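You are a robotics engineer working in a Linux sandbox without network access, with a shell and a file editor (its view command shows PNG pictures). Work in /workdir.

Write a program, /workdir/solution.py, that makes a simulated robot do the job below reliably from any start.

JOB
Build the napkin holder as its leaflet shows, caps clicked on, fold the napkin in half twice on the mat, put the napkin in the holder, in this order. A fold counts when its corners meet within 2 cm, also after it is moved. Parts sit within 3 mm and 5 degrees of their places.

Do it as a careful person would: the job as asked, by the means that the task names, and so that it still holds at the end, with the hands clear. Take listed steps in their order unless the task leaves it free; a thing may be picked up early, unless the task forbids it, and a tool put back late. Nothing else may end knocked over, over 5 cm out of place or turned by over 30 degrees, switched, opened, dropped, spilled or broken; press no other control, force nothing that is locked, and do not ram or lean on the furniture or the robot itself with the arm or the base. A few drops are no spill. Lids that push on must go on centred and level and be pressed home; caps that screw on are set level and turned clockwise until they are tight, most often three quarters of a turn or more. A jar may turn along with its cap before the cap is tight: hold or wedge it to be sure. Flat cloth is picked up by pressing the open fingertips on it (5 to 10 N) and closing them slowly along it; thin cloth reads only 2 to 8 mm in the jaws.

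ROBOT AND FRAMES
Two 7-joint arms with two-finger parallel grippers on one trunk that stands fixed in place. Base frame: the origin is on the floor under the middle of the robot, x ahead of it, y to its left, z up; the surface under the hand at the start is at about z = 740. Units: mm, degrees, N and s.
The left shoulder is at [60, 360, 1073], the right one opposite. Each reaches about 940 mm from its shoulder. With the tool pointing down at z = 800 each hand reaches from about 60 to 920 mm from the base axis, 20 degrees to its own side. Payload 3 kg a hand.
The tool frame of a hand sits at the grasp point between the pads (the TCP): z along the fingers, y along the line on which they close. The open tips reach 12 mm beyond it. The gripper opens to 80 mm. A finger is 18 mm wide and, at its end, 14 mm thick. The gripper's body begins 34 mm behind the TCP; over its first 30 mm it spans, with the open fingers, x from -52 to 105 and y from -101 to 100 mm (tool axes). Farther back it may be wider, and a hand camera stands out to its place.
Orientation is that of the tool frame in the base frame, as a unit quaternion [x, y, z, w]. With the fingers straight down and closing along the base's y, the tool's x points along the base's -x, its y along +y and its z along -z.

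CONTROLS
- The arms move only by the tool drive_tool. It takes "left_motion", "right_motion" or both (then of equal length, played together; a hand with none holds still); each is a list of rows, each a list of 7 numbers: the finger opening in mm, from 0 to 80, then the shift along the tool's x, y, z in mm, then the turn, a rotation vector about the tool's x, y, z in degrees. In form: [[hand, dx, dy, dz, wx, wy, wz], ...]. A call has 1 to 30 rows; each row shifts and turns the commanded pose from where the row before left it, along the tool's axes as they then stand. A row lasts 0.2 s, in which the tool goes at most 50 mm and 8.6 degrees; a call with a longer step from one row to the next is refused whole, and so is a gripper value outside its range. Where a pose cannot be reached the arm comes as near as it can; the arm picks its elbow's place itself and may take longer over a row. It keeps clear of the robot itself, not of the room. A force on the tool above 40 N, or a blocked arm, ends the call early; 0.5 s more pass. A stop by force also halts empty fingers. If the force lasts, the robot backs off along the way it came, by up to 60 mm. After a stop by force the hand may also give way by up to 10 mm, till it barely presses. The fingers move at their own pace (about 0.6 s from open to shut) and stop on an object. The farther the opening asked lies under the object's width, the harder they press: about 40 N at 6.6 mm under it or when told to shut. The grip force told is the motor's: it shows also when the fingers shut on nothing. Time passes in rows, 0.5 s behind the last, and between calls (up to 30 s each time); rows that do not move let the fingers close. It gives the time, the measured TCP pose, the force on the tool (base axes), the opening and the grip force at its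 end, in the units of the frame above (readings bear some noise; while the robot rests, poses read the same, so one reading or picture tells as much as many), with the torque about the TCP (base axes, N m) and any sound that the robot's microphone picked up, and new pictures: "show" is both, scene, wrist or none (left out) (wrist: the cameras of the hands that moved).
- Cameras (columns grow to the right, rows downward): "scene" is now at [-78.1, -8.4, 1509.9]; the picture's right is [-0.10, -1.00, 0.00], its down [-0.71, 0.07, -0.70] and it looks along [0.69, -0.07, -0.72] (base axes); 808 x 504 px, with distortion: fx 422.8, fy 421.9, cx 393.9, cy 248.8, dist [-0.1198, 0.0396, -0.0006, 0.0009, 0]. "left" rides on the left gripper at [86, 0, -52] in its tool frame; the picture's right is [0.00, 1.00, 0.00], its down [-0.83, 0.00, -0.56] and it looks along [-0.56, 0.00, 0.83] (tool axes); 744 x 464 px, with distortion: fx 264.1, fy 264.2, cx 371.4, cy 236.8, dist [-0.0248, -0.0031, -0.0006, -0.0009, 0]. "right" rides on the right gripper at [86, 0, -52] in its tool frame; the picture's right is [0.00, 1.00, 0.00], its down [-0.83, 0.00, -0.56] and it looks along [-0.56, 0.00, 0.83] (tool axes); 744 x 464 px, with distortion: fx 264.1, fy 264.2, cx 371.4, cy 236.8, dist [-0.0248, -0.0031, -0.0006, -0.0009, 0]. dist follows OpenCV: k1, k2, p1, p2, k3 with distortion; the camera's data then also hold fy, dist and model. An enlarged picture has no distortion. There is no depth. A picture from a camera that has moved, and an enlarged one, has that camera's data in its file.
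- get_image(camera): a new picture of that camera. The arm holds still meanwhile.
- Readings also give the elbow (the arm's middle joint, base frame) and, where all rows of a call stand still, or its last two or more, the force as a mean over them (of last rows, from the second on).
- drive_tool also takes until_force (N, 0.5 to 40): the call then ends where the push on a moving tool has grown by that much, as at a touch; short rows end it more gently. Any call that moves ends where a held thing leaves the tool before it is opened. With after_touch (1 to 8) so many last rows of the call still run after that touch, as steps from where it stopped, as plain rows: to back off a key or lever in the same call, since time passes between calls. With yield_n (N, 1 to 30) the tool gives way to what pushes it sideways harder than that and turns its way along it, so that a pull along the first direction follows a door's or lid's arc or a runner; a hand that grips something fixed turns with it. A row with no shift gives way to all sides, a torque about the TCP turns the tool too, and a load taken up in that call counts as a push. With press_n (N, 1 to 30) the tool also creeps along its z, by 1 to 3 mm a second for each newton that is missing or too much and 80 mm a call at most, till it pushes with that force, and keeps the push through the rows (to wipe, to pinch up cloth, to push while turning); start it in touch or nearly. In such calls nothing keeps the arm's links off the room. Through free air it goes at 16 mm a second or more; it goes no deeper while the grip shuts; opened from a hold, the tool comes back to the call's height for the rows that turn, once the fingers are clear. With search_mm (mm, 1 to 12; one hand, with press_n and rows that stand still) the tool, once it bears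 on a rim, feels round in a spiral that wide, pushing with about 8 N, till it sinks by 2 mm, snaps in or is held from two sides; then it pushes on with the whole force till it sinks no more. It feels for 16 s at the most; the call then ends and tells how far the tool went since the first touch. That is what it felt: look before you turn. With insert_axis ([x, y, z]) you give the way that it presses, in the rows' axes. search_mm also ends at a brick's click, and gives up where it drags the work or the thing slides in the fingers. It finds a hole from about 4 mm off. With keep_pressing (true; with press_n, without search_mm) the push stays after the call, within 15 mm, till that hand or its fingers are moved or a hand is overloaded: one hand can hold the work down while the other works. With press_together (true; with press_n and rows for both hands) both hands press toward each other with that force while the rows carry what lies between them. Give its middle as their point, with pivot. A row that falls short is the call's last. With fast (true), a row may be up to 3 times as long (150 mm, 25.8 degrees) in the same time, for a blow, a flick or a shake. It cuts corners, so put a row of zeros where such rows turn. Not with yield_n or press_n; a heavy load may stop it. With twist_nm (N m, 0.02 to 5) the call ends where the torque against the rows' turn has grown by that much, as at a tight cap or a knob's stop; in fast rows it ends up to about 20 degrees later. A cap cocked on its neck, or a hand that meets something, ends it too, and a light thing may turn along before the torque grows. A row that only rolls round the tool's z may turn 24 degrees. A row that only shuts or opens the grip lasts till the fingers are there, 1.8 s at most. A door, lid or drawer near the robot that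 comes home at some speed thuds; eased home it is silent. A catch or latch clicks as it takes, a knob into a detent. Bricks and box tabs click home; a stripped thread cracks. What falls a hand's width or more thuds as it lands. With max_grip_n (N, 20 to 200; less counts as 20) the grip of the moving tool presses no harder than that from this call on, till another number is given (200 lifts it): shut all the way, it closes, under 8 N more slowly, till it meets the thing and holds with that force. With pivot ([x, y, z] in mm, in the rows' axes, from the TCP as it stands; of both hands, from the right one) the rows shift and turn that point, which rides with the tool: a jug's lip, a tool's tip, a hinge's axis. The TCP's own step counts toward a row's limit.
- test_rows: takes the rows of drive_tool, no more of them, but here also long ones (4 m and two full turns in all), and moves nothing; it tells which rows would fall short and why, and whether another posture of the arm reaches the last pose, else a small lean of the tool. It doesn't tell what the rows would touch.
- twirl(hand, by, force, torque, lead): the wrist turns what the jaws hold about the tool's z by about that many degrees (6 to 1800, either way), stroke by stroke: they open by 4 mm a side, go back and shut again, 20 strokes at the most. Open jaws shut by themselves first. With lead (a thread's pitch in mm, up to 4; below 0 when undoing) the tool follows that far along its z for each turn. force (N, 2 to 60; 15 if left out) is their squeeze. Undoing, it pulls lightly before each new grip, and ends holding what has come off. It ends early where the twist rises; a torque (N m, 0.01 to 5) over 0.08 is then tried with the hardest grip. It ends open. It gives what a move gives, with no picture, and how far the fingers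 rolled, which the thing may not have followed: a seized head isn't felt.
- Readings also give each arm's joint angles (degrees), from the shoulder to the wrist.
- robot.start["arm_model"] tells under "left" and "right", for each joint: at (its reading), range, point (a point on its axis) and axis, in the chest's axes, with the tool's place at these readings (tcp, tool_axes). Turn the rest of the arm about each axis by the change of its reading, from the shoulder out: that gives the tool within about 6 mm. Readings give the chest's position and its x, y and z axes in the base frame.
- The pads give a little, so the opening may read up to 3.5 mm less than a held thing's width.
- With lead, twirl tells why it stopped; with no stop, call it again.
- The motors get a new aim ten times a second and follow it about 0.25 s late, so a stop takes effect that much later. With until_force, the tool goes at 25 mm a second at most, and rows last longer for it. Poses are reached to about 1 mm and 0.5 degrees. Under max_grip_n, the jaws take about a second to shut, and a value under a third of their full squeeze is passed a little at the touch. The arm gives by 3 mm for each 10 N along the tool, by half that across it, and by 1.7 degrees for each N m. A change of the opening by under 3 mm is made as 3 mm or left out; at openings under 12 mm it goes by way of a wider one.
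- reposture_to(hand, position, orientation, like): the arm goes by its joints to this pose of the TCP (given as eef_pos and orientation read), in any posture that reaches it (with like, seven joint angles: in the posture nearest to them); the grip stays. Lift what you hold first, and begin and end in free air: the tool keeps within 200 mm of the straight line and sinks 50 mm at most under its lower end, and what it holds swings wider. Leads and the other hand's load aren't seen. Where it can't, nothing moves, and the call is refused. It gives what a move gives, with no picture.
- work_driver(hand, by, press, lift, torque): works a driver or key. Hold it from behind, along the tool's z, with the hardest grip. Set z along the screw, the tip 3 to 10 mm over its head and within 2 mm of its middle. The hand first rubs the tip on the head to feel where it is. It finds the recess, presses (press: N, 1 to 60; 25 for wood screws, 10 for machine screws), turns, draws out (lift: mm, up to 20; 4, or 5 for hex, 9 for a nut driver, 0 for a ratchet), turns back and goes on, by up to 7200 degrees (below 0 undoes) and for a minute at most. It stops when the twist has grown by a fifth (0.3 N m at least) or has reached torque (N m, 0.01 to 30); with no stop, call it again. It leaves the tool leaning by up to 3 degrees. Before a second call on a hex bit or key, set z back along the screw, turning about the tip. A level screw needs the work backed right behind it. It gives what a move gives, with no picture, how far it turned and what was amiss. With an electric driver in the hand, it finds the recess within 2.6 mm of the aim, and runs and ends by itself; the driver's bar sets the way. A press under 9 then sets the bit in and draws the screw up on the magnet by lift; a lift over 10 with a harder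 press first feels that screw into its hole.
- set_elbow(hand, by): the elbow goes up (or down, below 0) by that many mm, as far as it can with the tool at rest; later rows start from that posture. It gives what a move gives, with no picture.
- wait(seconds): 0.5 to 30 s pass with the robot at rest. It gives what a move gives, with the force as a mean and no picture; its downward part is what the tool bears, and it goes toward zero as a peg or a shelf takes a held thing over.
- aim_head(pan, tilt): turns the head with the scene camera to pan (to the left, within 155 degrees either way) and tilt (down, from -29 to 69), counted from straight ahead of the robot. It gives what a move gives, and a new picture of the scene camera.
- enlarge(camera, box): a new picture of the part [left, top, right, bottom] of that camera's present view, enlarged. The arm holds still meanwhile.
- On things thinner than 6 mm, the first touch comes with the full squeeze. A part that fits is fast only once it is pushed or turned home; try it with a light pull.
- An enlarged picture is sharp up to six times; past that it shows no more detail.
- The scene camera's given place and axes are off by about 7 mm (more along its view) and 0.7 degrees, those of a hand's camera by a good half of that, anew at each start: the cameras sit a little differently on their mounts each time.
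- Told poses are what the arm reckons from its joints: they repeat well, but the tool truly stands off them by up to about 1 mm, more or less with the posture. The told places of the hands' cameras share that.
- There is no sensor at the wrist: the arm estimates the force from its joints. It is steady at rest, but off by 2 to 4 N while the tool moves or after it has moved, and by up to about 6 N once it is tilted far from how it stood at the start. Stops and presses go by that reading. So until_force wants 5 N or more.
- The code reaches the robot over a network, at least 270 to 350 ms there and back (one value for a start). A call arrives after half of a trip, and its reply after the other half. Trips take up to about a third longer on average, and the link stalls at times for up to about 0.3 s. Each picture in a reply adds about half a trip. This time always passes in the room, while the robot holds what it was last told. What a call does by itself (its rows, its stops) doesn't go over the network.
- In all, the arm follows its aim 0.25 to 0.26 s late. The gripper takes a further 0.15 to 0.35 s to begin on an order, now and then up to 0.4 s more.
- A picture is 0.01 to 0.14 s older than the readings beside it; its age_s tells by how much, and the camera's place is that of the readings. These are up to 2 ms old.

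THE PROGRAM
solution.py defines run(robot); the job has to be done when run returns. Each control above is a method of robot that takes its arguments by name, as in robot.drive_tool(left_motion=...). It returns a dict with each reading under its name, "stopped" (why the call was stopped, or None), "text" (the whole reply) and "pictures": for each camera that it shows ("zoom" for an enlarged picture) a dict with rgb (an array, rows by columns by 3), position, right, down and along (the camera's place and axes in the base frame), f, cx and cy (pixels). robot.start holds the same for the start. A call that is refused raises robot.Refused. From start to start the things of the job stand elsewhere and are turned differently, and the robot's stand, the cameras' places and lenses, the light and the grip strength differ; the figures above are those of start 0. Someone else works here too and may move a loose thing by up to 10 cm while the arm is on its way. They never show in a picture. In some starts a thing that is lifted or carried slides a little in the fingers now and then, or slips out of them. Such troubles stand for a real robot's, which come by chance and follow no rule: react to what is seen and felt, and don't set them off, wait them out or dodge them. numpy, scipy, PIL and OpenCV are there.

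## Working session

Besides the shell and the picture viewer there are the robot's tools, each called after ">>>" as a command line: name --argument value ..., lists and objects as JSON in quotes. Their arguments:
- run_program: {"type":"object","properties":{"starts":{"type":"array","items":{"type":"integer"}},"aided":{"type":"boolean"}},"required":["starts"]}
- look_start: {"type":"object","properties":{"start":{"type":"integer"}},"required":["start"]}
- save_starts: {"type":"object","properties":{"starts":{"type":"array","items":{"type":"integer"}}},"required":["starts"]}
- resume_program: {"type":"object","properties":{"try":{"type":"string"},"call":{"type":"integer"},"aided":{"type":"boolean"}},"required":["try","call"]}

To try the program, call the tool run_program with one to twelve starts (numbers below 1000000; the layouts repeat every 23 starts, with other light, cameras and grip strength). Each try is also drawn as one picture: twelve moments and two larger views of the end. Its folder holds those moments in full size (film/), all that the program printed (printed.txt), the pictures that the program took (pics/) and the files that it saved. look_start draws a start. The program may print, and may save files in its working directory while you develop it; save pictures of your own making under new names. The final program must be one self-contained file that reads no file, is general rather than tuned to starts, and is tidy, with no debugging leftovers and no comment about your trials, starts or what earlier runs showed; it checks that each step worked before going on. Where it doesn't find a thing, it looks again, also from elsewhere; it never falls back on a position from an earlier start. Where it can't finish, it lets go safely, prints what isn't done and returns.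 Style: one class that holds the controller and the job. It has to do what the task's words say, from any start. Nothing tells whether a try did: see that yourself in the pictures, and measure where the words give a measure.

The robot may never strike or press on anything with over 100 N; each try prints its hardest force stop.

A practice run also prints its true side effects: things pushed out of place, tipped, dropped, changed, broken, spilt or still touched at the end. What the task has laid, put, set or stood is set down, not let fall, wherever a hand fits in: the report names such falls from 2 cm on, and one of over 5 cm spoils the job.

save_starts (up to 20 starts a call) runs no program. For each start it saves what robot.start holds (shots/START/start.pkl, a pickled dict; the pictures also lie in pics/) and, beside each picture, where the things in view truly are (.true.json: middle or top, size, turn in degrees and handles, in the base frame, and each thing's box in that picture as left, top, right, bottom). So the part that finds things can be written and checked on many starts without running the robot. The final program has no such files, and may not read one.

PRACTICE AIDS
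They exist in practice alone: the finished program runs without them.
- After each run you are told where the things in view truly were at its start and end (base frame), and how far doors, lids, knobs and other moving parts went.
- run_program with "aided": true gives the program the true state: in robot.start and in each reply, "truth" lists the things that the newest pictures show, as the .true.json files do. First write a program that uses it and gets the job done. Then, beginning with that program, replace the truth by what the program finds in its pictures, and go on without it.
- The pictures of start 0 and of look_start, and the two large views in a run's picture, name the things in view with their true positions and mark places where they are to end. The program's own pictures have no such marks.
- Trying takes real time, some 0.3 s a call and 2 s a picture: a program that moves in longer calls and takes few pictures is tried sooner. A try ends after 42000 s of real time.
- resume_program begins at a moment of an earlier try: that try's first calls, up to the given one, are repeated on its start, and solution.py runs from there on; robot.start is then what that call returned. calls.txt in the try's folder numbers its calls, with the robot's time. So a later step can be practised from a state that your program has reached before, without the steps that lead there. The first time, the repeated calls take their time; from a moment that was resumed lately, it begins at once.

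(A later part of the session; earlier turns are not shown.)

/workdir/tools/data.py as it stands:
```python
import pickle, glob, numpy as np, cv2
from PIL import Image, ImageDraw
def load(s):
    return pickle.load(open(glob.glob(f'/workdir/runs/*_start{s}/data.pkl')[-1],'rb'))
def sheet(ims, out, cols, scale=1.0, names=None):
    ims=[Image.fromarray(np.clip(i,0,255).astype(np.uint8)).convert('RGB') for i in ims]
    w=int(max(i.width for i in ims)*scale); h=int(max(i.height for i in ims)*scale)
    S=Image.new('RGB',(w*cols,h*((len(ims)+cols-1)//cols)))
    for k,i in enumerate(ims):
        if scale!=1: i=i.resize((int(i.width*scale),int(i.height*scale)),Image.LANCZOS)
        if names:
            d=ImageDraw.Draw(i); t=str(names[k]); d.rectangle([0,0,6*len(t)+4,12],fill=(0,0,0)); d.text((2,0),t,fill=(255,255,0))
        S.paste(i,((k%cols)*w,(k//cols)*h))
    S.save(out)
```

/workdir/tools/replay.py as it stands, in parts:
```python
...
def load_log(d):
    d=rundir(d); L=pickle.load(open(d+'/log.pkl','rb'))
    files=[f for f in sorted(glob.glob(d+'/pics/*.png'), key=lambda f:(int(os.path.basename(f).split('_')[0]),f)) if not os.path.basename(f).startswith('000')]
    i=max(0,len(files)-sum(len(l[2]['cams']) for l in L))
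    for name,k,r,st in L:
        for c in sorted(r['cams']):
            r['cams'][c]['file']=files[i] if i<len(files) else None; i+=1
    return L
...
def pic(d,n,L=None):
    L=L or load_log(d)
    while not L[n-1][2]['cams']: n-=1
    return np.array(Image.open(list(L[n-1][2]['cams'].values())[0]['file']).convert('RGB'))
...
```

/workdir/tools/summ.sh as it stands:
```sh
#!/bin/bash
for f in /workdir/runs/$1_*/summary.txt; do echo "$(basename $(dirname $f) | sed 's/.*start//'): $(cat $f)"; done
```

>>> run_program --starts '[92,93,94,95,96,97,98,99]' --aided true

```text
start 92: the program ran to its end; ended at 287 s after 123 calls; force stops 0; side effects: none; picture: runs/171_start92/film.png
truly, at the start (base frame, mm): holder middle [559.0, -224.0, 768.0], turned -90.0 degrees; snowflake panel middle [542.0, -397.0, 764.0], turned -5.0 degrees; lettered panel middle [539.0, -433.0, 764.0], turned -5.0 degrees; snowflake panel middle [536.0, -469.0, 764.0], turned -5.0 degrees; lettered panel middle [533.0, -505.0, 764.0], turned -5.0 degrees; snow cap middle [799.0, -342.0, 750.0], turned -120.0 degrees; snow cap middle [808.0, -161.0, 750.0], turned -72.0 degrees; snow cap middle [744.0, -293.0, 750.0], turned -70.0 degrees; snow cap middle [723.0, -125.0, 750.0], turned 54.0 degrees; napkin middle [725.0, 181.0, 741.0], its own corners [[540.0, 328.0, 741.0], [576.0, -4.0, 741.0], [910.0, 40.0, 741.0], [874.0, 356.0, 741.0]], 98% lying open; mat top [710.0, 110.0, 740.0], turned 90.0 degrees; holder top [559.0, -224.0, 748.0], turned 90.0 degrees; panel rest middle [538.0, -451.0, 748.0], turned -95.0 degrees; long snowflake arm middle [585.0, -622.0, 746.0], turned -3.0 degrees; long snowflake arm middle [585.0, -688.0, 746.0], turned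 1.0 degrees; long snowflake arm middle [735.0, -622.0, 746.0], turned 3.0 degrees
truly, at the end (base frame, mm): holder middle [559.0, -224.0, 768.0], turned -90.0 degrees; snowflake panel middle [542.0, -397.0, 764.0], turned -5.0 degrees; lettered panel middle [539.0, -433.0, 764.0], turned -5.0 degrees; snowflake panel middle [536.0, -469.0, 764.0], turned -5.0 degrees; lettered panel middle [533.0, -505.0, 764.0], turned -5.0 degrees; snow cap middle [799.0, -342.0, 750.0], turned -120.0 degrees; snow cap middle [808.0, -161.0, 750.0], turned -72.0 degrees; snow cap middle [744.0, -293.0, 750.0], turned -70.0 degrees; snow cap middle [723.0, -125.0, 750.0], turned 54.0 degrees; napkin middle [566.0, -218.0, 751.0], its own corners [[650.0, -136.0, 750.0], [632.0, -134.0, 749.0], [644.0, -138.0, 749.0], [643.0, -137.0, 750.0]], 26% lying open; mat top [710.0, 110.0, 740.0], turned 90.0 degrees; holder top [559.0, -224.0, 748.0], turned 90.0 degrees; panel rest middle [538.0, -451.0, 748.0], turned -95.0 degrees; long snowflake arm middle [585.0, -622.0, 746.0], turned -3.0 degrees; long snowflake arm middle [585.0, -688.0, 746.0], turned 1.0 degrees; long snowflake arm middle [735.0, -622.0, 746.0], turned 3.0 degrees
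calls 123 time 286

start 93: the program ran to its end; ended at 232 s after 95 calls; force stops 0; side effects: none; picture: runs/171_start93/film.png
truly, at the start (base frame, mm): holder middle [623.0, 6.0, 768.0], turned -85.0 degrees; snowflake panel middle [591.0, -191.0, 764.0], turned -7.0 degrees; lettered panel middle [587.0, -227.0, 764.0], turned -7.0 degrees; snowflake panel middle [582.0, -263.0, 764.0], turned -7.0 degrees; lettered panel middle [578.0, -298.0, 764.0], turned -7.0 degrees; snow cap middle [791.0, -140.0, 750.0], turned -171.0 degrees; snow cap middle [801.0, 12.0, 750.0], turned -178.0 degrees; snow cap middle [788.0, -35.0, 750.0], turned -100.0 degrees; snow cap middle [792.0, -245.0, 750.0], turned 100.0 degrees; napkin middle [692.0, 366.0, 741.0], its own corners [[490.0, 489.0, 741.0], [566.0, 165.0, 741.0], [892.0, 248.0, 741.0], [818.0, 559.0, 741.0]], 98% lying open; mat top [710.0, 360.0, 740.0], turned 90.0 degrees; holder top [623.0, 6.0, 748.0], turned 95.0 degrees; panel rest middle [585.0, -245.0, 748.0], turned -97.0 degrees; long snowflake arm middle [585.0, -372.0, 746.0], turned -3.0 degrees; long snowflake arm middle [735.0, -372.0, 746.0], turned 3.0 degrees; long snowflake arm middle [585.0, -438.0, 746.0], turned 1.0 degrees
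truly, at the end (base frame, mm): holder middle [623.0, 6.0, 768.0], turned -85.0 degrees; snowflake panel middle [591.0, -191.0, 764.0], turned -7.0 degrees; lettered panel middle [587.0, -227.0, 764.0], turned -7.0 degrees; snowflake panel middle [582.0, -263.0, 764.0], turned -7.0 degrees; lettered panel middle [578.0, -298.0, 764.0], turned -7.0 degrees; snow cap middle [791.0, -140.0, 750.0], turned -171.0 degrees; snow cap middle [801.0, 12.0, 750.0], turned -178.0 degrees; snow cap middle [788.0, -35.0, 750.0], turned -100.0 degrees; snow cap middle [792.0, -245.0, 750.0], turned 100.0 degrees; napkin middle [563.0, 247.0, 741.0], its own corners [[733.0, 326.0, 742.0], [395.0, 329.0, 742.0], [396.0, 325.0, 741.0], [727.0, 322.0, 741.0]], 51% lying open; mat top [710.0, 360.0, 740.0], turned 90.0 degrees; holder top [623.0, 6.0, 748.0], turned 95.0 degrees; panel rest middle [585.0, -245.0, 748.0], turned -97.0 degrees; napkin holder leaflet middle [948.0, -42.0, 873.0], turned -89.0 degrees
there is no room on the mat
there is no room on the mat
there is no room on the mat
calls 95 time 231

start 94: the program ran to its end; ended at 263 s after 109 calls; force stops 0; side effects: none; picture: runs/171_start94/film.png
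truly, at the start (base frame, mm): holder middle [652.0, -169.0, 768.0], turned -93.0 degrees; snowflake panel middle [558.0, -382.0, 764.0], turned 32.0 degrees; lettered panel middle [577.0, -412.0, 764.0], turned 32.0 degrees; snowflake panel middle [596.0, -442.0, 764.0], turned 32.0 degrees; lettered panel middle [616.0, -473.0, 764.0], turned 32.0 degrees; snow cap middle [818.0, -60.0, 750.0], turned 67.0 degrees; snow cap middle [816.0, -185.0, 750.0], turned -79.0 degrees; snow cap middle [755.0, -360.0, 750.0], turned 159.0 degrees; snow cap middle [797.0, -477.0, 750.0], turned 21.0 degrees; napkin middle [695.0, 201.0, 741.0], its own corners [[529.0, 369.0, 741.0], [525.0, 36.0, 741.0], [861.0, 38.0, 741.0], [864.0, 357.0, 741.0]], 98% lying open; mat top [710.0, 160.0, 740.0], turned 90.0 degrees; holder top [652.0, -169.0, 748.0], turned 87.0 degrees; panel rest middle [587.0, -427.0, 748.0], turned -58.0 degrees; long snowflake arm middle [585.0, -572.0, 746.0], turned -3.0 degrees; long snowflake arm middle [585.0, -638.0, 746.0], turned 1.0 degrees; long snowflake arm middle [735.0, -572.0, 746.0], turned 3.0 degrees
truly, at the end (base frame, mm): holder middle [652.0, -169.0, 768.0], turned -93.0 degrees; snowflake panel middle [558.0, -382.0, 764.0], turned 32.0 degrees; lettered panel middle [577.0, -412.0, 764.0], turned 32.0 degrees; snowflake panel middle [596.0, -442.0, 764.0], turned 32.0 degrees; lettered panel middle [616.0, -473.0, 764.0], turned 32.0 degrees; snow cap middle [818.0, -60.0, 750.0], turned 67.0 degrees; snow cap middle [816.0, -185.0, 750.0], turned -79.0 degrees; snow cap middle [755.0, -360.0, 750.0], turned 159.0 degrees; snow cap middle [797.0, -477.0, 750.0], turned 21.0 degrees; napkin middle [663.0, -165.0, 751.0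], its own corners [[752.0, -89.0, 750.0], [731.0, -83.0, 749.0], [748.0, -89.0, 749.0], [745.0, -89.0, 750.0]], 26% lying open; mat top [710.0, 160.0, 740.0], turned 90.0 degrees; holder top [652.0, -169.0, 748.0], turned 87.0 degrees; panel rest middle [587.0, -427.0, 748.0], turned -58.0 degrees; napkin holder leaflet middle [944.0, -265.0, 873.0], turned -90.0 degrees; long snowflake arm middle [585.0, -572.0, 746.0], turned -3.0 degrees; long snowflake arm middle [735.0, -572.0, 746.0], turned 3.0 degrees
calls 109 time 263

start 95: the program ran to its end; ended at 461 s after 180 calls; force stops 1, the hardest at 53 N; side effects: none; picture: runs/171_start95/film.png
truly, at the start (base frame, mm): holder middle [586.0, 24.0, 768.0], turned -92.0 degrees; snowflake panel middle [652.0, -188.0, 764.0], turned -30.0 degrees; lettered panel middle [634.0, -219.0, 764.0], turned -30.0 degrees; snowflake panel middle [616.0, -251.0, 764.0], turned -30.0 degrees; lettered panel middle [598.0, -282.0, 764.0], turned -30.0 degrees; snow cap middle [816.0, 124.0, 750.0], turned 83.0 degrees; snow cap middle [769.0, 57.0, 750.0], turned -125.0 degrees; snow cap middle [773.0, -55.0, 750.0], turned 3.0 degrees; snow cap middle [790.0, -114.0, 750.0], turned 80.0 degrees; napkin middle [710.0, 360.0, 741.0], its own corners [[525.0, 508.0, 741.0], [560.0, 177.0, 741.0], [894.0, 219.0, 741.0], [860.0, 536.0, 741.0]], 98% lying open; mat top [710.0, 360.0, 740.0], turned 90.0 degrees; holder top [586.0, 24.0, 748.0], turned 88.0 degrees; panel rest middle [625.0, -235.0, 748.0], turned -120.0 degrees; long snowflake arm middle [585.0, -372.0, 746.0], turned -3.0 degrees; long snowflake arm middle [735.0, -372.0, 746.0], turned 3.0 degrees; long snowflake arm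 middle [585.0, -438.0, 746.0], turned 1.0 degrees
truly, at the end (base frame, mm): holder middle [586.0, 24.0, 768.0], turned -92.0 degrees; snowflake panel middle [652.0, -188.0, 764.0], turned -30.0 degrees; lettered panel middle [634.0, -219.0, 764.0], turned -30.0 degrees; snowflake panel middle [616.0, -251.0, 764.0], turned -30.0 degrees; lettered panel middle [598.0, -282.0, 764.0], turned -30.0 degrees; snow cap middle [773.0, -55.0, 750.0], turned 3.0 degrees; snow cap middle [790.0, -114.0, 750.0], turned 80.0 degrees; napkin middle [489.0, 282.0, 741.0], its own corners [[674.0, 272.0, 741.0], [366.0, 146.0, 741.0], [365.0, 144.0, 742.0], [668.0, 266.0, 742.0]], 51% lying open; mat top [710.0, 360.0, 740.0], turned 90.0 degrees; holder top [586.0, 24.0, 748.0], turned 88.0 degrees
a move was stopped: stopped in row 1 (left hand): the force on the tool passed its limit at 53 N (the readings are from after the stop); the commanded pose is now the measured one
the napkin can't be brought within reach
the napkin can't be brought within reach
calls 180 time 460

start 96: the program ran to its end; ended at 299 s after 124 calls; force stops 0; side effects: none; picture: runs/171_start96/film.png
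truly, at the start (base frame, mm): holder middle [528.0, -69.0, 768.0], turned -97.0 degrees; snowflake panel middle [598.0, -237.0, 764.0], turned -1.0 degrees; lettered panel middle [597.0, -273.0, 764.0], turned -1.0 degrees; snowflake panel middle [597.0, -309.0, 764.0], turned -1.0 degrees; lettered panel middle [596.0, -345.0, 764.0], turned -1.0 degrees; snow cap middle [792.0, 12.0, 750.0], turned 35.0 degrees; snow cap middle [771.0, -329.0, 750.0], turned -46.0 degrees; snow cap middle [730.0, 7.0, 750.0], turned 44.0 degrees; snow cap middle [717.0, -163.0, 750.0], turned -54.0 degrees; napkin middle [737.0, 259.0, 741.0], its own corners [[557.0, 412.0, 741.0], [582.0, 80.0, 741.0], [917.0, 112.0, 741.0], [892.0, 430.0, 741.0]], 97% lying open; mat top [710.0, 260.0, 740.0], turned 90.0 degrees; holder top [528.0, -69.0, 748.0], turned 83.0 degrees; panel rest middle [597.0, -291.0, 748.0], turned -91.0 degrees; long snowflake arm middle [585.0, -472.0, 746.0], turned -3.0 degrees; long snowflake arm middle [585.0, -538.0, 746.0], turned 1.0 degrees; long snowflake arm middle [735.0, -472.0, 746.0], turned 3.0 degrees
truly, at the end (base frame, mm): holder middle [528.0, -69.0, 768.0], turned -97.0 degrees; snowflake panel middle [598.0, -237.0, 764.0], turned -1.0 degrees; lettered panel middle [597.0, -273.0, 764.0], turned -1.0 degrees; snowflake panel middle [597.0, -309.0, 764.0], turned -1.0 degrees; lettered panel middle [596.0, -345.0, 764.0], turned -1.0 degrees; snow cap middle [792.0, 12.0, 750.0], turned 35.0 degrees; snow cap middle [771.0, -329.0, 750.0], turned -46.0 degrees; snow cap middle [730.0, 7.0, 750.0], turned 44.0 degrees; snow cap middle [717.0, -163.0, 750.0], turned -54.0 degrees; napkin middle [538.0, -67.0, 751.0], its own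 corners [[630.0, 4.0, 751.0], [619.0, 5.0, 749.0], [627.0, 2.0, 749.0], [627.0, -1.0, 750.0]], 26% lying open; mat top [710.0, 260.0, 740.0], turned 90.0 degrees; holder top [528.0, -69.0, 748.0], turned 83.0 degrees; panel rest middle [597.0, -291.0, 748.0], turned -91.0 degrees; long snowflake arm middle [585.0, -472.0, 746.0], turned -3.0 degrees; long snowflake arm middle [585.0, -538.0, 746.0], turned 1.0 degrees
calls 124 time 299

start 97: the program ran to its end; ended at 264 s after 111 calls; force stops 0; side effects: none; picture: runs/171_start97/film.png
truly, at the start (base frame, mm): holder middle [647.0, -97.0, 768.0], turned -84.0 degrees; snowflake panel middle [649.0, -290.0, 764.0], turned -9.0 degrees; lettered panel middle [643.0, -326.0, 764.0], turned -9.0 degrees; snowflake panel middle [638.0, -361.0, 764.0], turned -9.0 degrees; lettered panel middle [632.0, -397.0, 764.0], turned -9.0 degrees; snow cap middle [814.0, -24.0, 750.0], turned -109.0 degrees; snow cap middle [816.0, 42.0, 750.0], turned -106.0 degrees; snow cap middle [813.0, -125.0, 750.0], turned -93.0 degrees; snow cap middle [798.0, -356.0, 750.0], turned 149.0 degrees; napkin middle [652.0, 278.0, 741.0], its own corners [[496.0, 456.0, 741.0], [472.0, 123.0, 741.0], [808.0, 105.0, 741.0], [831.0, 424.0, 741.0]], 98% lying open; mat top [710.0, 260.0, 740.0], turned 90.0 degrees; holder top [647.0, -97.0, 748.0], turned 96.0 degrees; panel rest middle [640.0, -344.0, 748.0], turned -99.0 degrees; long snowflake arm middle [585.0, -472.0, 746.0], turned -3.0 degrees; long snowflake arm middle [735.0, -472.0, 746.0], turned 3.0 degrees; long snowflake arm middle [585.0, -538.0, 746.0], turned 1.0 degrees
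truly, at the end (base frame, mm): holder middle [647.0, -97.0, 768.0], turned -84.0 degrees; snowflake panel middle [649.0, -290.0, 764.0], turned -9.0 degrees; lettered panel middle [643.0, -326.0, 764.0], turned -9.0 degrees; snowflake panel middle [638.0, -361.0, 764.0], turned -9.0 degrees; lettered panel middle [632.0, -397.0, 764.0], turned -9.0 degrees; snow cap middle [814.0, -24.0, 750.0], turned -109.0 degrees; snow cap middle [816.0, 42.0, 750.0], turned -106.0 degrees; snow cap middle [813.0, -125.0, 750.0], turned -93.0 degrees; snow cap middle [798.0, -356.0, 750.0], turned 149.0 degrees; napkin middle [665.0, -109.0, 757.0], its own corners [[718.0, 4.0, 749.0], [723.0, -18.0, 749.0], [767.0, -81.0, 752.0], [776.0, -99.0, 748.0]], 30% lying open; mat top [710.0, 260.0, 740.0], turned 90.0 degrees; holder top [647.0, -97.0, 748.0], turned 96.0 degrees; panel rest middle [640.0, -344.0, 748.0], turned -99.0 degrees; long snowflake arm middle [585.0, -472.0, 746.0], turned -3.0 degrees; napkin holder leaflet middle [944.0, -165.0, 873.0], turned -90.0 degrees; long snowflake arm middle [735.0, -472.0, 746.0], turned 3.0 degrees
calls 111 time 264

start 98: the program ran to its end; ended at 296 s after 122 calls; force stops 0; side effects: none; picture: runs/171_start98/film.png
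truly, at the start (base frame, mm): holder middle [620.0, -95.0, 768.0], turned -79.0 degrees; snowflake panel middle [640.0, -294.0, 764.0], turned 8.0 degrees; lettered panel middle [645.0, -330.0, 764.0], turned 8.0 degrees; snowflake panel middle [650.0, -365.0, 764.0], turned 8.0 degrees; lettered panel middle [655.0, -401.0, 764.0], turned 8.0 degrees; snow cap middle [802.0, 19.0, 750.0], turned 141.0 degrees; snow cap middle [805.0, -55.0, 750.0], turned -75.0 degrees; snow cap middle [803.0, -266.0, 750.0], turned 5.0 degrees; snow cap middle [802.0, -130.0, 750.0], turned -2.0 degrees; napkin middle [712.0, 324.0, 741.0], its own corners [[501.0, 430.0, 741.0], [603.0, 114.0, 741.0], [921.0, 223.0, 741.0], [823.0, 526.0, 741.0]], 98% lying open; mat top [710.0, 260.0, 740.0], turned 90.0 degrees; holder top [620.0, -95.0, 748.0], turned 101.0 degrees; panel rest middle [647.0, -347.0, 748.0], turned -82.0 degrees; long snowflake arm middle [585.0, -472.0, 746.0], turned -3.0 degrees; long snowflake arm middle [585.0, -538.0, 746.0], turned 1.0 degrees; long snowflake arm middle [735.0, -472.0, 746.0], turned 3.0 degrees
truly, at the end (base frame, mm): holder middle [620.0, -95.0, 768.0], turned -79.0 degrees; snowflake panel middle [640.0, -294.0, 764.0], turned 8.0 degrees; lettered panel middle [645.0, -330.0, 764.0], turned 8.0 degrees; snowflake panel middle [650.0, -365.0, 764.0], turned 8.0 degrees; lettered panel middle [655.0, -401.0, 764.0], turned 8.0 degrees; snow cap middle [802.0, 19.0, 750.0], turned 141.0 degrees; snow cap middle [805.0, -55.0, 750.0], turned -75.0 degrees; snow cap middle [803.0, -266.0, 750.0], turned 5.0 degrees; snow cap middle [802.0, -130.0, 750.0], turned -2.0 degrees; napkin middle [629.0, -88.0, 751.0], its own corners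 [[695.0, 9.0, 751.0], [683.0, 5.0, 749.0], [692.0, 5.0, 749.0], [691.0, 3.0, 750.0]], 26% lying open; mat top [710.0, 260.0, 740.0], turned 90.0 degrees; holder top [620.0, -95.0, 748.0], turned 101.0 degrees; panel rest middle [647.0, -347.0, 748.0], turned -82.0 degrees; long snowflake arm middle [585.0, -472.0, 746.0], turned -3.0 degrees; long snowflake arm middle [735.0, -472.0, 746.0], turned 3.0 degrees; napkin holder leaflet middle [944.0, -134.0, 873.0], turned -89.0 degrees
calls 122 time 296

start 99: the program ran to its end; ended at 296 s after 124 calls; force stops 0; side effects: none; picture: runs/171_start99/film.png
truly, at the start (base frame, mm): holder middle [559.0, -68.0, 768.0], turned -177.0 degrees; snowflake panel middle [578.0, -290.0, 764.0], turned -8.0 degrees; lettered panel middle [573.0, -326.0, 764.0], turned -8.0 degrees; snowflake panel middle [568.0, -362.0, 764.0], turned -8.0 degrees; lettered panel middle [563.0, -397.0, 764.0], turned -8.0 degrees; snow cap middle [795.0, -30.0, 750.0], turned -82.0 degrees; snow cap middle [732.0, -6.0, 750.0], turned 103.0 degrees; snow cap middle [762.0, 37.0, 750.0], turned -117.0 degrees; snow cap middle [811.0, 38.0, 750.0], turned -51.0 degrees; napkin middle [687.0, 306.0, 741.0], its own corners [[485.0, 430.0, 741.0], [561.0, 105.0, 741.0], [887.0, 188.0, 741.0], [814.0, 498.0, 741.0]], 98% lying open; mat top [710.0, 260.0, 740.0], turned 90.0 degrees; holder top [559.0, -68.0, 748.0], turned 3.0 degrees; panel rest middle [571.0, -344.0, 748.0], turned -98.0 degrees; long snowflake arm middle [585.0, -472.0, 746.0], turned -3.0 degrees
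truly, at the end (base frame, mm): holder middle [559.0, -68.0, 768.0], turned -177.0 degrees; snowflake panel middle [578.0, -290.0, 764.0], turned -8.0 degrees; lettered panel middle [573.0, -326.0, 764.0], turned -8.0 degrees; snowflake panel middle [568.0, -362.0, 764.0], turned -8.0 degrees; lettered panel middle [563.0, -397.0, 764.0], turned -8.0 degrees; snow cap middle [795.0, -30.0, 750.0], turned -82.0 degrees; snow cap middle [732.0, -6.0, 750.0], turned 103.0 degrees; snow cap middle [762.0, 37.0, 750.0], turned -117.0 degrees; snow cap middle [811.0, 38.0, 750.0], turned -51.0 degrees; napkin middle [587.0, -118.0, 757.0], its own corners [[675.0, -37.0, 749.0], [680.0, -123.0, 751.0], [689.0, -100.0, 748.0], [690.0, -102.0, 749.0]], 26% lying open; mat top [710.0, 260.0, 740.0], turned 90.0 degrees; holder top [559.0, -68.0, 748.0], turned 3.0 degrees; panel rest middle [571.0, -344.0, 748.0], turned -98.0 degrees; long snowflake arm middle [585.0, -472.0, 746.0], turned -3.0 degrees; long snowflake arm middle [735.0, -472.0, 746.0], turned 3.0 degrees; long snowflake arm middle [585.0, -538.0, 746.0], turned 1.0 degrees
calls 124 time 295
```

```bash
cd /workdir && tools/summ.sh 171; cat tools/replay.py | head -60; cat tools/en.py
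```

```text
92: drag 18 19 18 17 pinch@39 w2.2/2.2 H[165,165,164,164] LAID[-1,y-20] e338 top14 x[152,152,147,148] | see(1.00 175x331x172x336) drag -1 -1 16 16 arch71 pinch@75 w4.5/3.8 H[166,164,170,166] LAID[-1,y0] e7 top14 x[130,135,136,131] | see(1.00 176x169x178x169) 4 18 take@104 w2.2/2.6 H[164,164,168,160] LAID[1,y0] e18 top28 x[147,129,141,140] |
93: drag 20 20 17 16 pinch@42 w2.2/2.2 H[165,158,160,164] LAID[-1,y-50] e337 top12 x[150,152,149,146] | see(0.99 174x329x167x337) drag !there is no room on the mat#77 !there is no room on the mat#86 !there is no room on the mat#95
94: 17 16 19 18 pinch@26 w2.1/2.1 H[164,165,164,164] LAID[-1,y-20] e337 top14 x[152,152,146,147] | see(0.97 174x327x170x337) drag -4 -4 14 13 arch74 pinch@62 w4.5/2.4 H[166,166,170,166] LAID[-1,y0] e9 top15 x[128,134,134,130] | see(1.00 178x166x178x171) 1 17 take@90 w2.4/3.5 H[160,162,166,158] LAID[1,y-3] e21 top27 x[151,129,147,144] |
95: drag !a move was stopped: stopped in row 1 (le#42 18 18 18 17 pinch@54 w1.9/1.9 H[165,151,151,164] LAID[1,y-20] e339 top14 x[147,151,152,149] | see(0.97 164x338x162x329) drag drag !the napkin can't be brought within reach#128 !the napkin can't be brought within reach#180
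96: drag 16 16 18 17 pinch@39 w2.0/2.0 H[165,165,165,164] LAID[-1,y-29] e338 top13 x[150,152,146,146] | see(1.00 176x332x170x338) drag -3 -3 16 17 arch56 pinch@76 w4.6/4.1 H[166,166,169,166] LAID[1,y-20] e12 top17 x[136,125,133,134] | see(0.98 167x168x168x171) -1 18 take@105 w3.1/4.2 H[165,169,170,165] LAID[1,y-6] e11 top25 x[149,138,146,146] |
97: 16 15 17 16 pinch@28 w2.0/2.0 H[164,167,166,164] LAID[-1,y-10] e338 top12 x[150,153,148,146] | see(0.99 173x327x167x337) drag -2 -2 15 17 arch97 pinch@64 w4.6/2.3 H[165,167,169,166] LAID[1,y-20] e10 top13 x[147,137,146,146] | see(0.99 166x172x171x171) -3 17 take@92 w11.9/2.3 H[155,174,201,201] LAID[1,y5] e118 top40 x[137,140,177,184] |
98: drag 20 20 18 17 pinch@39 w2.2/2.4 H[166,166,166,164] LAID[-1,y-10] e338 top9 x[150,150,145,146] | see(1.00 173x333x166x337) drag -1 0 18 18 arch62 pinch@76 w4.4/4.1 H[165,165,169,165] LAID[1,y-10] e9 top15 x[135,126,134,134] | see(1.00 166x168x167x170) 1 18 take@104 w3.7/4.1 H[165,168,170,165] LAID[1,y10] e12 top25 x[150,137,146,144] |
99: drag 17 16 17 15 pinch@39 w2.0/2.0 H[165,165,164,164] LAID[-1,y-29] e338 top14 x[149,151,144,145] | see(1.00 176x333x171x338) drag -2 -2 11 13 arch55 pinch@76 w3.9/3.5 H[165,165,169,165] LAID[1,y-20] e11 top25 x[140,133,142,141] | see(0.97 170x168x173x169) -1 18 take@105 w1.2/3.5 H[201,194,199,199] LAID[1,y3] e86 top39 x[173,173,184,184] |
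"""Replays a logged run through the present src; stops at call `upto`. Use: job, g = replay(dir, upto)"""
import sys, glob, pickle, os, numpy as np, cv2
sys.path.insert(0,'/workdir/tools')
from data import sheet
from PIL import Image
def rundir(s):
    s=str(s); return s if '/' in s else sorted(glob.glob(f'/workdir/runs/*_start{s}'))[-1]
def load_log(d):
    d=rundir(d); L=pickle.load(open(d+'/log.pkl','rb'))
    files=[f for f in sorted(glob.glob(d+'/pics/*.png'), key=lambda f:(int(os.path.basename(f).split('_')[0]),f)) if not os.path.basename(f).startswith('000')]
    i=max(0,len(files)-sum(len(l[2]['cams']) for l in L))
    for name,k,r,st in L:
        for c in sorted(r['cams']):
            r['cams'][c]['file']=files[i] if i<len(files) else None; i+=1
    return L
class Done(BaseException): pass
class Fake:
    class Refused(Exception): pass
    def __init__(s,d,upto):
        s.L=load_log(d); s.i=0; s.upto=upto or len(s.L); s.start=pickle.load(open(rundir(d)+'/start.pkl','rb'))
    def __getattr__(s,name):
        def f(**k):
            if s.i>=s.upto: s.next=(name,k); raise Done()
            n,kk,r,st=s.L[s.i]
            if n!=name: print('diverged at',s.i+1,n,name); raise Done()
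            s.i+=1; r=dict(r); r['pictures']={c:dict(p,rgb=np.array(Image.open(p['file']).convert('RGB'))) for c,p in r['cams'].items()}
            return r
        return f
def source():
    g={}; exec(compile(''.join(open(f).read() for f in sorted(glob.glob('/workdir/src/*.py'))),'src','exec'),g); return g
def replay(d,upto=None,g=None):
    g=g or source(); job=g['NapkinJob'](Fake(d,upto)); look=job.look; job.seen=[]
    def keep(c): v=look(c); job.seen=job.seen[-3:]+[v]; return v
    job.look=keep
    try: job.run()
    except Done: pass
    return job,g
def pic(d,n,L=None):
    L=L or load_log(d)
    while not L[n-1][2]['cams']: n-=1
    return np.array(Image.open(list(L[n-1][2]['cams'].values())[0]['file']).convert('RGB'))
def truth(r,name): return [t for t in r.get('truth') or [] if t['name']==name and 'centre' in t]
def show(d,ns,cols=2,scale=1.0,crop=None):
    L=load_log(d); ims=[pic(d,n,L) for n in ns]
    if crop: ims=[i[crop[1]:crop[3],crop[0]:crop[2]] for i in ims]
    sheet(ims,'/workdir/v/a.png',cols,scale,list(ns))
def view_at(job,g,L,n):
    """The view of logged call n, with the job's present calibration."""
    class R:
        def get_image(s,camera): return {'pictures':{camera:dict(L[n-1][2]['cams'][camera],rgb=pic(None,n,L))}}
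    for k in range(n): job.reading.update(L[k][2])
    keep=job.robot; job.robot=R(); v=g['NapkinJob'].look(job,L[n-1][1]['camera']); job.robot=keep; return v
def draw(g,v,outline,pose,scale=2,img=None,col=(255,0,0)):
    if img is None:
        img=v['rgb'].copy(); img[v['covered']>0.5]=img[v['covered']>0.5]*0.7+np.array([0,0,70]); img=cv2.resize(img,None,fx=scale,fy=scale,interpolation=cv2.INTER_CUBIC)
    pts,pix,_,_,_=g['edge_profiles'](v,outline,g['inverse'](v['camera'])@pose,2)
    for u in pix: cv2.circle(img,tuple(np.round(((u+0.5)*scale-0.5)*16).astype(int)),14,col,-1,cv2.LINE_AA,4)
    return img
np.set_printoptions(precision=2,suppress=True,linewidth=220)
from replay import *
ims=[];names=[]
for a in sys.argv[2:]:
    for d in sorted(glob.glob('/workdir/runs/%s_*'%a)):
        L=load_log(d)
        for n,l in enumerate(L,1):
            if l[0]=='enlarge':
                im=pic(d,n,L); ims.append(cv2.resize(im,(300,210),interpolation=cv2.INTER_AREA)); names.append('%s:%d'%(d[14:17],n))
sheet(ims,'/workdir/v/a.png',int(sys.argv[1]),1,names)
```

```bash
cd /workdir && sed -n '92,104p' <(grep '^#' runs/171_start97/spy.txt | grep -v track) | cut -c1-330; echo; grep -n "take_crease\|lay_cloth" runs/171_start99/spy.txt | tail -14 | cut -c1-250; echo; grep -E '^#(3[4-9]|4[0-3]) ' runs/171_start95/spy.txt | cut -c1-300; cd tools; python - <<'EOF'
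from replay import *
ims=[];names=[]
for s in (97,99,92):
    d='/workdir/runs/171_start%d'%s; L=load_log(d)
    ns=[n for n,l in enumerate(L,1) if l[0]=='get_image' and 'fit_to_edges' in l[3]][-2:]
    for n in ns: ims.append(pic(d,n,L)[130:420,170:570]); names.append('%d:%d'%(s,n))
sheet(ims,'/workdir/v/a.png',2,1.2,names)
EOF
```

```text
#92 see_napkin>views camera=left
#93 hover_over_napkin>travel  l [623.3, 359.6, 899.3] w49.6 F[-1, 0, 0] r [511.8, 79.1, 900.4] w50.2 F[0, 1, 0]
#94 hover_over_napkin>swing_elbow hand=right position=[511.8, 79.1, 900.4] orientation=[-0.559, 0.829, -0.001, 0.0] like=[9.18328980098645, 35.0, 50.0, 108.6, -30.0, 46.6, -3.8007896233020517]
#95 take_crease>hover_over_napkin  l [596.7, 289.9, 850.3] w49.6 F[-1, 1, 0] r [539.2, 148.3, 850.3] w50.2 F[-1, -2, -1]
#96 take_crease>hover_over_napkin camera=left
#97 take_crease>hover_over_napkin camera=right
#98 g>move_pair  l [597.1, 290.0, 785.9] w49.6 F[-1, 1, 2] r [538.8, 148.2, 784.9] w50.2 F[0, 0, 1]
#99 take_crease>fit_to_edges camera=left
#100 take_crease>fit_to_edges camera=right
#101 g>take_crease  l [594.7, 285.2, 764.9] w49.6 F[-2, 1, 0] r [539.7, 148.2, 765.8] w50.2 F[2, 2, 2]
#102 g>take_crease  l [595.1, 286.3, 758.3] w13.9 F[0, 3, 3] r [538.0, 148.1, 758.1] w12.2 F[-1, 1, 2]
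#103 take_crease>set_grip  l [594.8, 286.3, 757.9] w11.9 F[-1, 2, 3] r [537.8, 148.2, 758.2] w2.3 F[-1, 1, 2]
#104 g>move_pair  l [596.2, 284.8, 994.4] w11.9 F[-1, 1, 0] r [538.6, 147.4, 994.8] w2.3 F[0, 1, -1]

50:#48 g>lay_cloth  l [574.9, 503.2, 917.3] w2.0 F[2, 1, 1] r [427.0, 246.3, 917.4] w2.0 F[1, 1, -1]
52:#50 lay_cloth>set_grip  l [796.4, 375.1, 760.7] w46.4 F[1, 0, 1] r [648.6, 118.6, 761.8] w45.6 F[1, 0, 0]
94:#92 g>lay_cloth  l [837.7, 191.9, 918.8] w3.9 F[0, 1, 1] r [792.0, 65.9, 919.0] w3.5 F[2, 1, -2]
96:#94 lay_cloth>set_grip  l [597.2, 280.0, 761.6] w45.6 F[2, 0, 0] r [552.4, 153.2, 760.7] w46.4 F[2, 1, -2]
111:#108 take_crease>hover_over_napkin  l [587.7, 295.3, 849.5] w49.5 F[1, 1, 1] r [538.3, 153.1, 849.7] w50.3 F[1, 2, 0]
112:#109 take_crease>hover_over_napkin camera=left
113:#110 take_crease>hover_over_napkin camera=right
115:#112 take_crease>fit_to_edges camera=left
116:#113 take_crease>fit_to_edges camera=right
117:#114 g>take_crease  l [587.0, 292.2, 765.2] w49.5 F[2, 0, 0] r [539.7, 152.0, 764.8] w50.3 F[-1, 2, -2]
118:#115 g>take_crease  l [586.9, 292.8, 758.2] w11.7 F[0, 0, 0] r [540.6, 152.6, 759.8] w10.5 F[1, 2, 0] STOP stopped in row 9 (right hand): the held thing left the tool; the commanded pose is now the measured one
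119:#116 take_crease>set_grip  l [586.9, 292.8, 758.2] w1.2 F[1, 0, 0] r [540.5, 153.3, 761.3] w3.5 F[2, 2, 2]
123:#120 g>lay_cloth  l [708.2, 22.4, 941.3] w1.2 F[2, 1, 1] r [718.0, -125.6, 943.8] w2.7 F[0, 2, -2]
125:#122 lay_cloth>set_grip  l [498.5, 8.2, 781.4] w46.4 F[2, 1, 0] r [507.0, -139.3, 782.0] w46.0 F[-1, 2, -1]

#34 hover_over_napkin>travel  l [352.4, 474.4, 900.1] w20.4 F[2, 1, 1] r [384.5, 176.1, 898.6] w20.2 F[0, -1, 0]
#35 hover_over_napkin>swing_elbow hand=left position=[352.4, 474.4, 900.1] orientation=[0.257, 0.966, -0.003, -0.001] like=[-56.36766689824594, 35.0, 50.0, 168.8, -30.0, 37.4, -31.164041406885985]
#36 drag>hover_over_napkin  l [354.1, 463.2, 850.1] w20.4 F[1, -2, 2] r [381.8, 186.9, 850.5] w20.2 F[2, -2, 2]
#37 drag>hover_over_napkin camera=left
#38 drag>hover_over_napkin camera=right
#39 g>drag  l [355.1, 464.7, 756.6] w20.4 F[0, 2, 1] r [382.8, 186.7, 756.5] w20.2 F[2, -2, 1]
#40 g>drag press_n=4 l [354.4, 464.7, 754.2] w20.4 F[1, 0, 2] r [383.2, 187.6, 753.7] w20.2 F[2, -1, 2]
#41 g>drag press_n=4 l [355.4, 483.6, 754.5] w20.4 F[1, 2, 3] r [381.9, 206.1, 753.7] w20.2 F[0, -2, 6]
#42 drag>rise  l [355.7, 483.7, 754.0] w20.4 F[1, 0, 7] r [381.8, 206.2, 753.8] w20.2 F[0, -2, 3] STOP stopped in row 1 (left hand): the force on the tool passed its limit at 53 N (the readings are from after the stop); the commanded pose is now the measured one
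#42    TROUBLE a move was stopped: stopped in row 1 (left hand): the force on the tool passed its limit at 53 N (the readings are from after the stop); the commanded pose is now the measured one
#43 main>rise  l [355.9, 483.4, 899.5] w20.4 F[1, 0, 0] r [382.2, 206.3, 899.6] w20.2 F[1, 0, -1]
```

View /workdir/v/a.png

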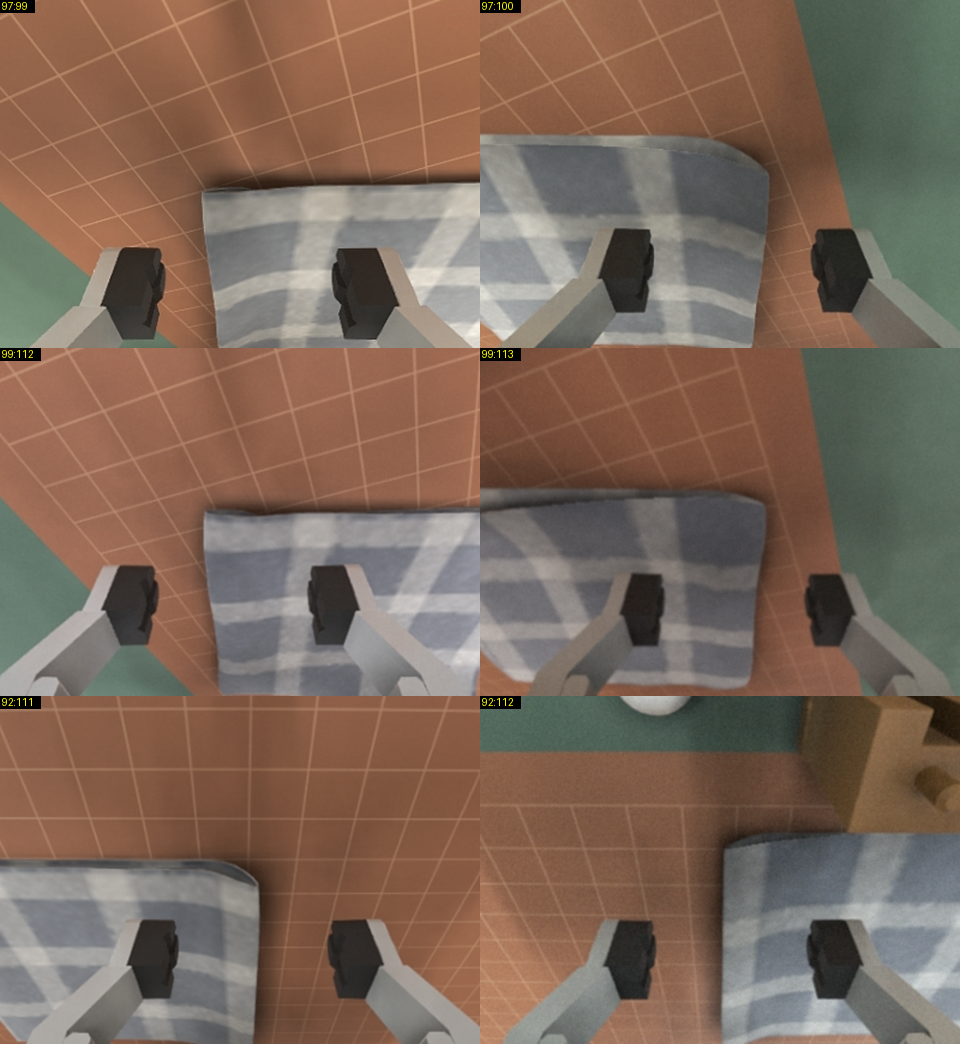

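```bash
cd /workdir/tools; python - <<'EOF'
from replay import *
for s in (92,94,96,97,98,99):
    d='/workdir/runs/171_start%d'%s; L=load_log(d); out=[]
    for n,l in enumerate(L,1):
        r=l[2]
        if l[0]=='drive_tool' and 'left_motion' in l[1] and l[1]['left_motion'][-1][0]<=2 and 'right_motion' in l[1]:
            if L[n-2][2]['left_width']>6 or L[n-2][2]['left_eef_pos'][2]<770 or L[n-2][2]['right_width']>6: out.append('#%d %.1f/%.1f f%.0f/%.0f'%(n,r['left_width'],r['right_width'],r['left_finger_force'],r['right_finger_force']))
    print(s,' | '.join(out))
L=load_log('/workdir/runs/171_start95')
for n in (38,39,40,41,42): r=L[n-1][2]; print(n,r['left_joint angles'],r['left_elbow'],r['right_joint angles'],r['right_elbow'])
print(L[40][2]['text'][:400])
EOF
grep -n "drag\|TROUBLE" /workdir/runs/171_start95/spy.txt | sed -n '12,60p' | grep -v "camera=" | cut -c1-170
```

```text
42:#40 g>drag press_n=4 l [354.4, 464.7, 754.2] w20.4 F[1, 0, 2] r [383.2, 187.6, 753.7] w20.2 F[2, -1, 2]
43:#41 g>drag press_n=4 l [355.4, 483.6, 754.5] w20.4 F[1, 2, 3] r [381.9, 206.1, 753.7] w20.2 F[0, -2, 6]
44:#42 drag>rise  l [355.7, 483.7, 754.0] w20.4 F[1, 0, 7] r [381.8, 206.2, 753.8] w20.2 F[0, -2, 3] STOP stopped in row 1 (left hand): the force on the tool passed its l
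45:#42    TROUBLE a move was stopped: stopped in row 1 (left hand): the force on the tool passed its limit at 53 N (the readings are from after the stop); the commanded p
77:#74 drag>hover_over_napkin  l [686.9, 491.8, 850.1] w20.4 F[1, -1, 1] r [603.9, 256.7, 849.9] w20.2 F[0, 0, -1]
80:#77 g>drag  l [686.4, 492.3, 756.7] w20.4 F[0, -1, 0] r [604.0, 257.4, 765.2] w20.2 F[1, -1, 1]
81:#78 g>drag press_n=4 l [687.0, 492.3, 754.8] w20.4 F[2, 0, 4] r [606.1, 258.4, 758.7] w20.2 F[1, 0, 0]
82:#79 g>drag press_n=4 l [609.7, 370.3, 754.8] w20.4 F[0, 0, 5] r [381.0, 287.3, 756.7] w19.9 F[2, -3, 14]
83:#80 drag>rise  l [608.6, 370.8, 857.4] w20.4 F[0, 0, -1] r [379.6, 287.6, 851.7] w20.2 F[1, 1, 0]
84:#81 drag>rise  l [610.4, 370.5, 860.3] w20.4 F[-1, 0, 1] r [380.5, 287.4, 859.9] w20.2 F[1, -1, 0]
90:#87 drag>hover_over_napkin  l [613.6, 374.2, 850.6] w20.4 F[1, 0, -1] r [362.8, 269.0, 850.3] w20.2 F[-1, 0, 2]
93:#90 g>drag  l [615.3, 376.1, 756.6] w20.4 F[0, 0, -1] r [362.3, 269.7, 757.5] w20.2 F[1, -1, 0]
94:#91 g>drag press_n=4 l [616.0, 375.5, 754.7] w20.2 F[-1, 1, 4] r [362.8, 269.5, 754.3] w20.2 F[0, -1, 4]
95:#92 g>drag press_n=4 l [614.3, 334.9, 754.7] w20.4 F[0, 2, 3] r [362.1, 230.0, 754.5] w20.2 F[-1, 0, 3]
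96:#93 drag>rise  l [613.6, 335.4, 858.9] w20.4 F[1, 2, -1] r [362.3, 229.4, 858.6] w20.2 F[0, -1, 0]
132:#128    TROUBLE the napkin can't be brought within reach
185:#180    TROUBLE the napkin can't be brought within reachTraceback (most recent call last):
  File "<stdin>", line 7, in <module>
KeyError: 'left_width'
```

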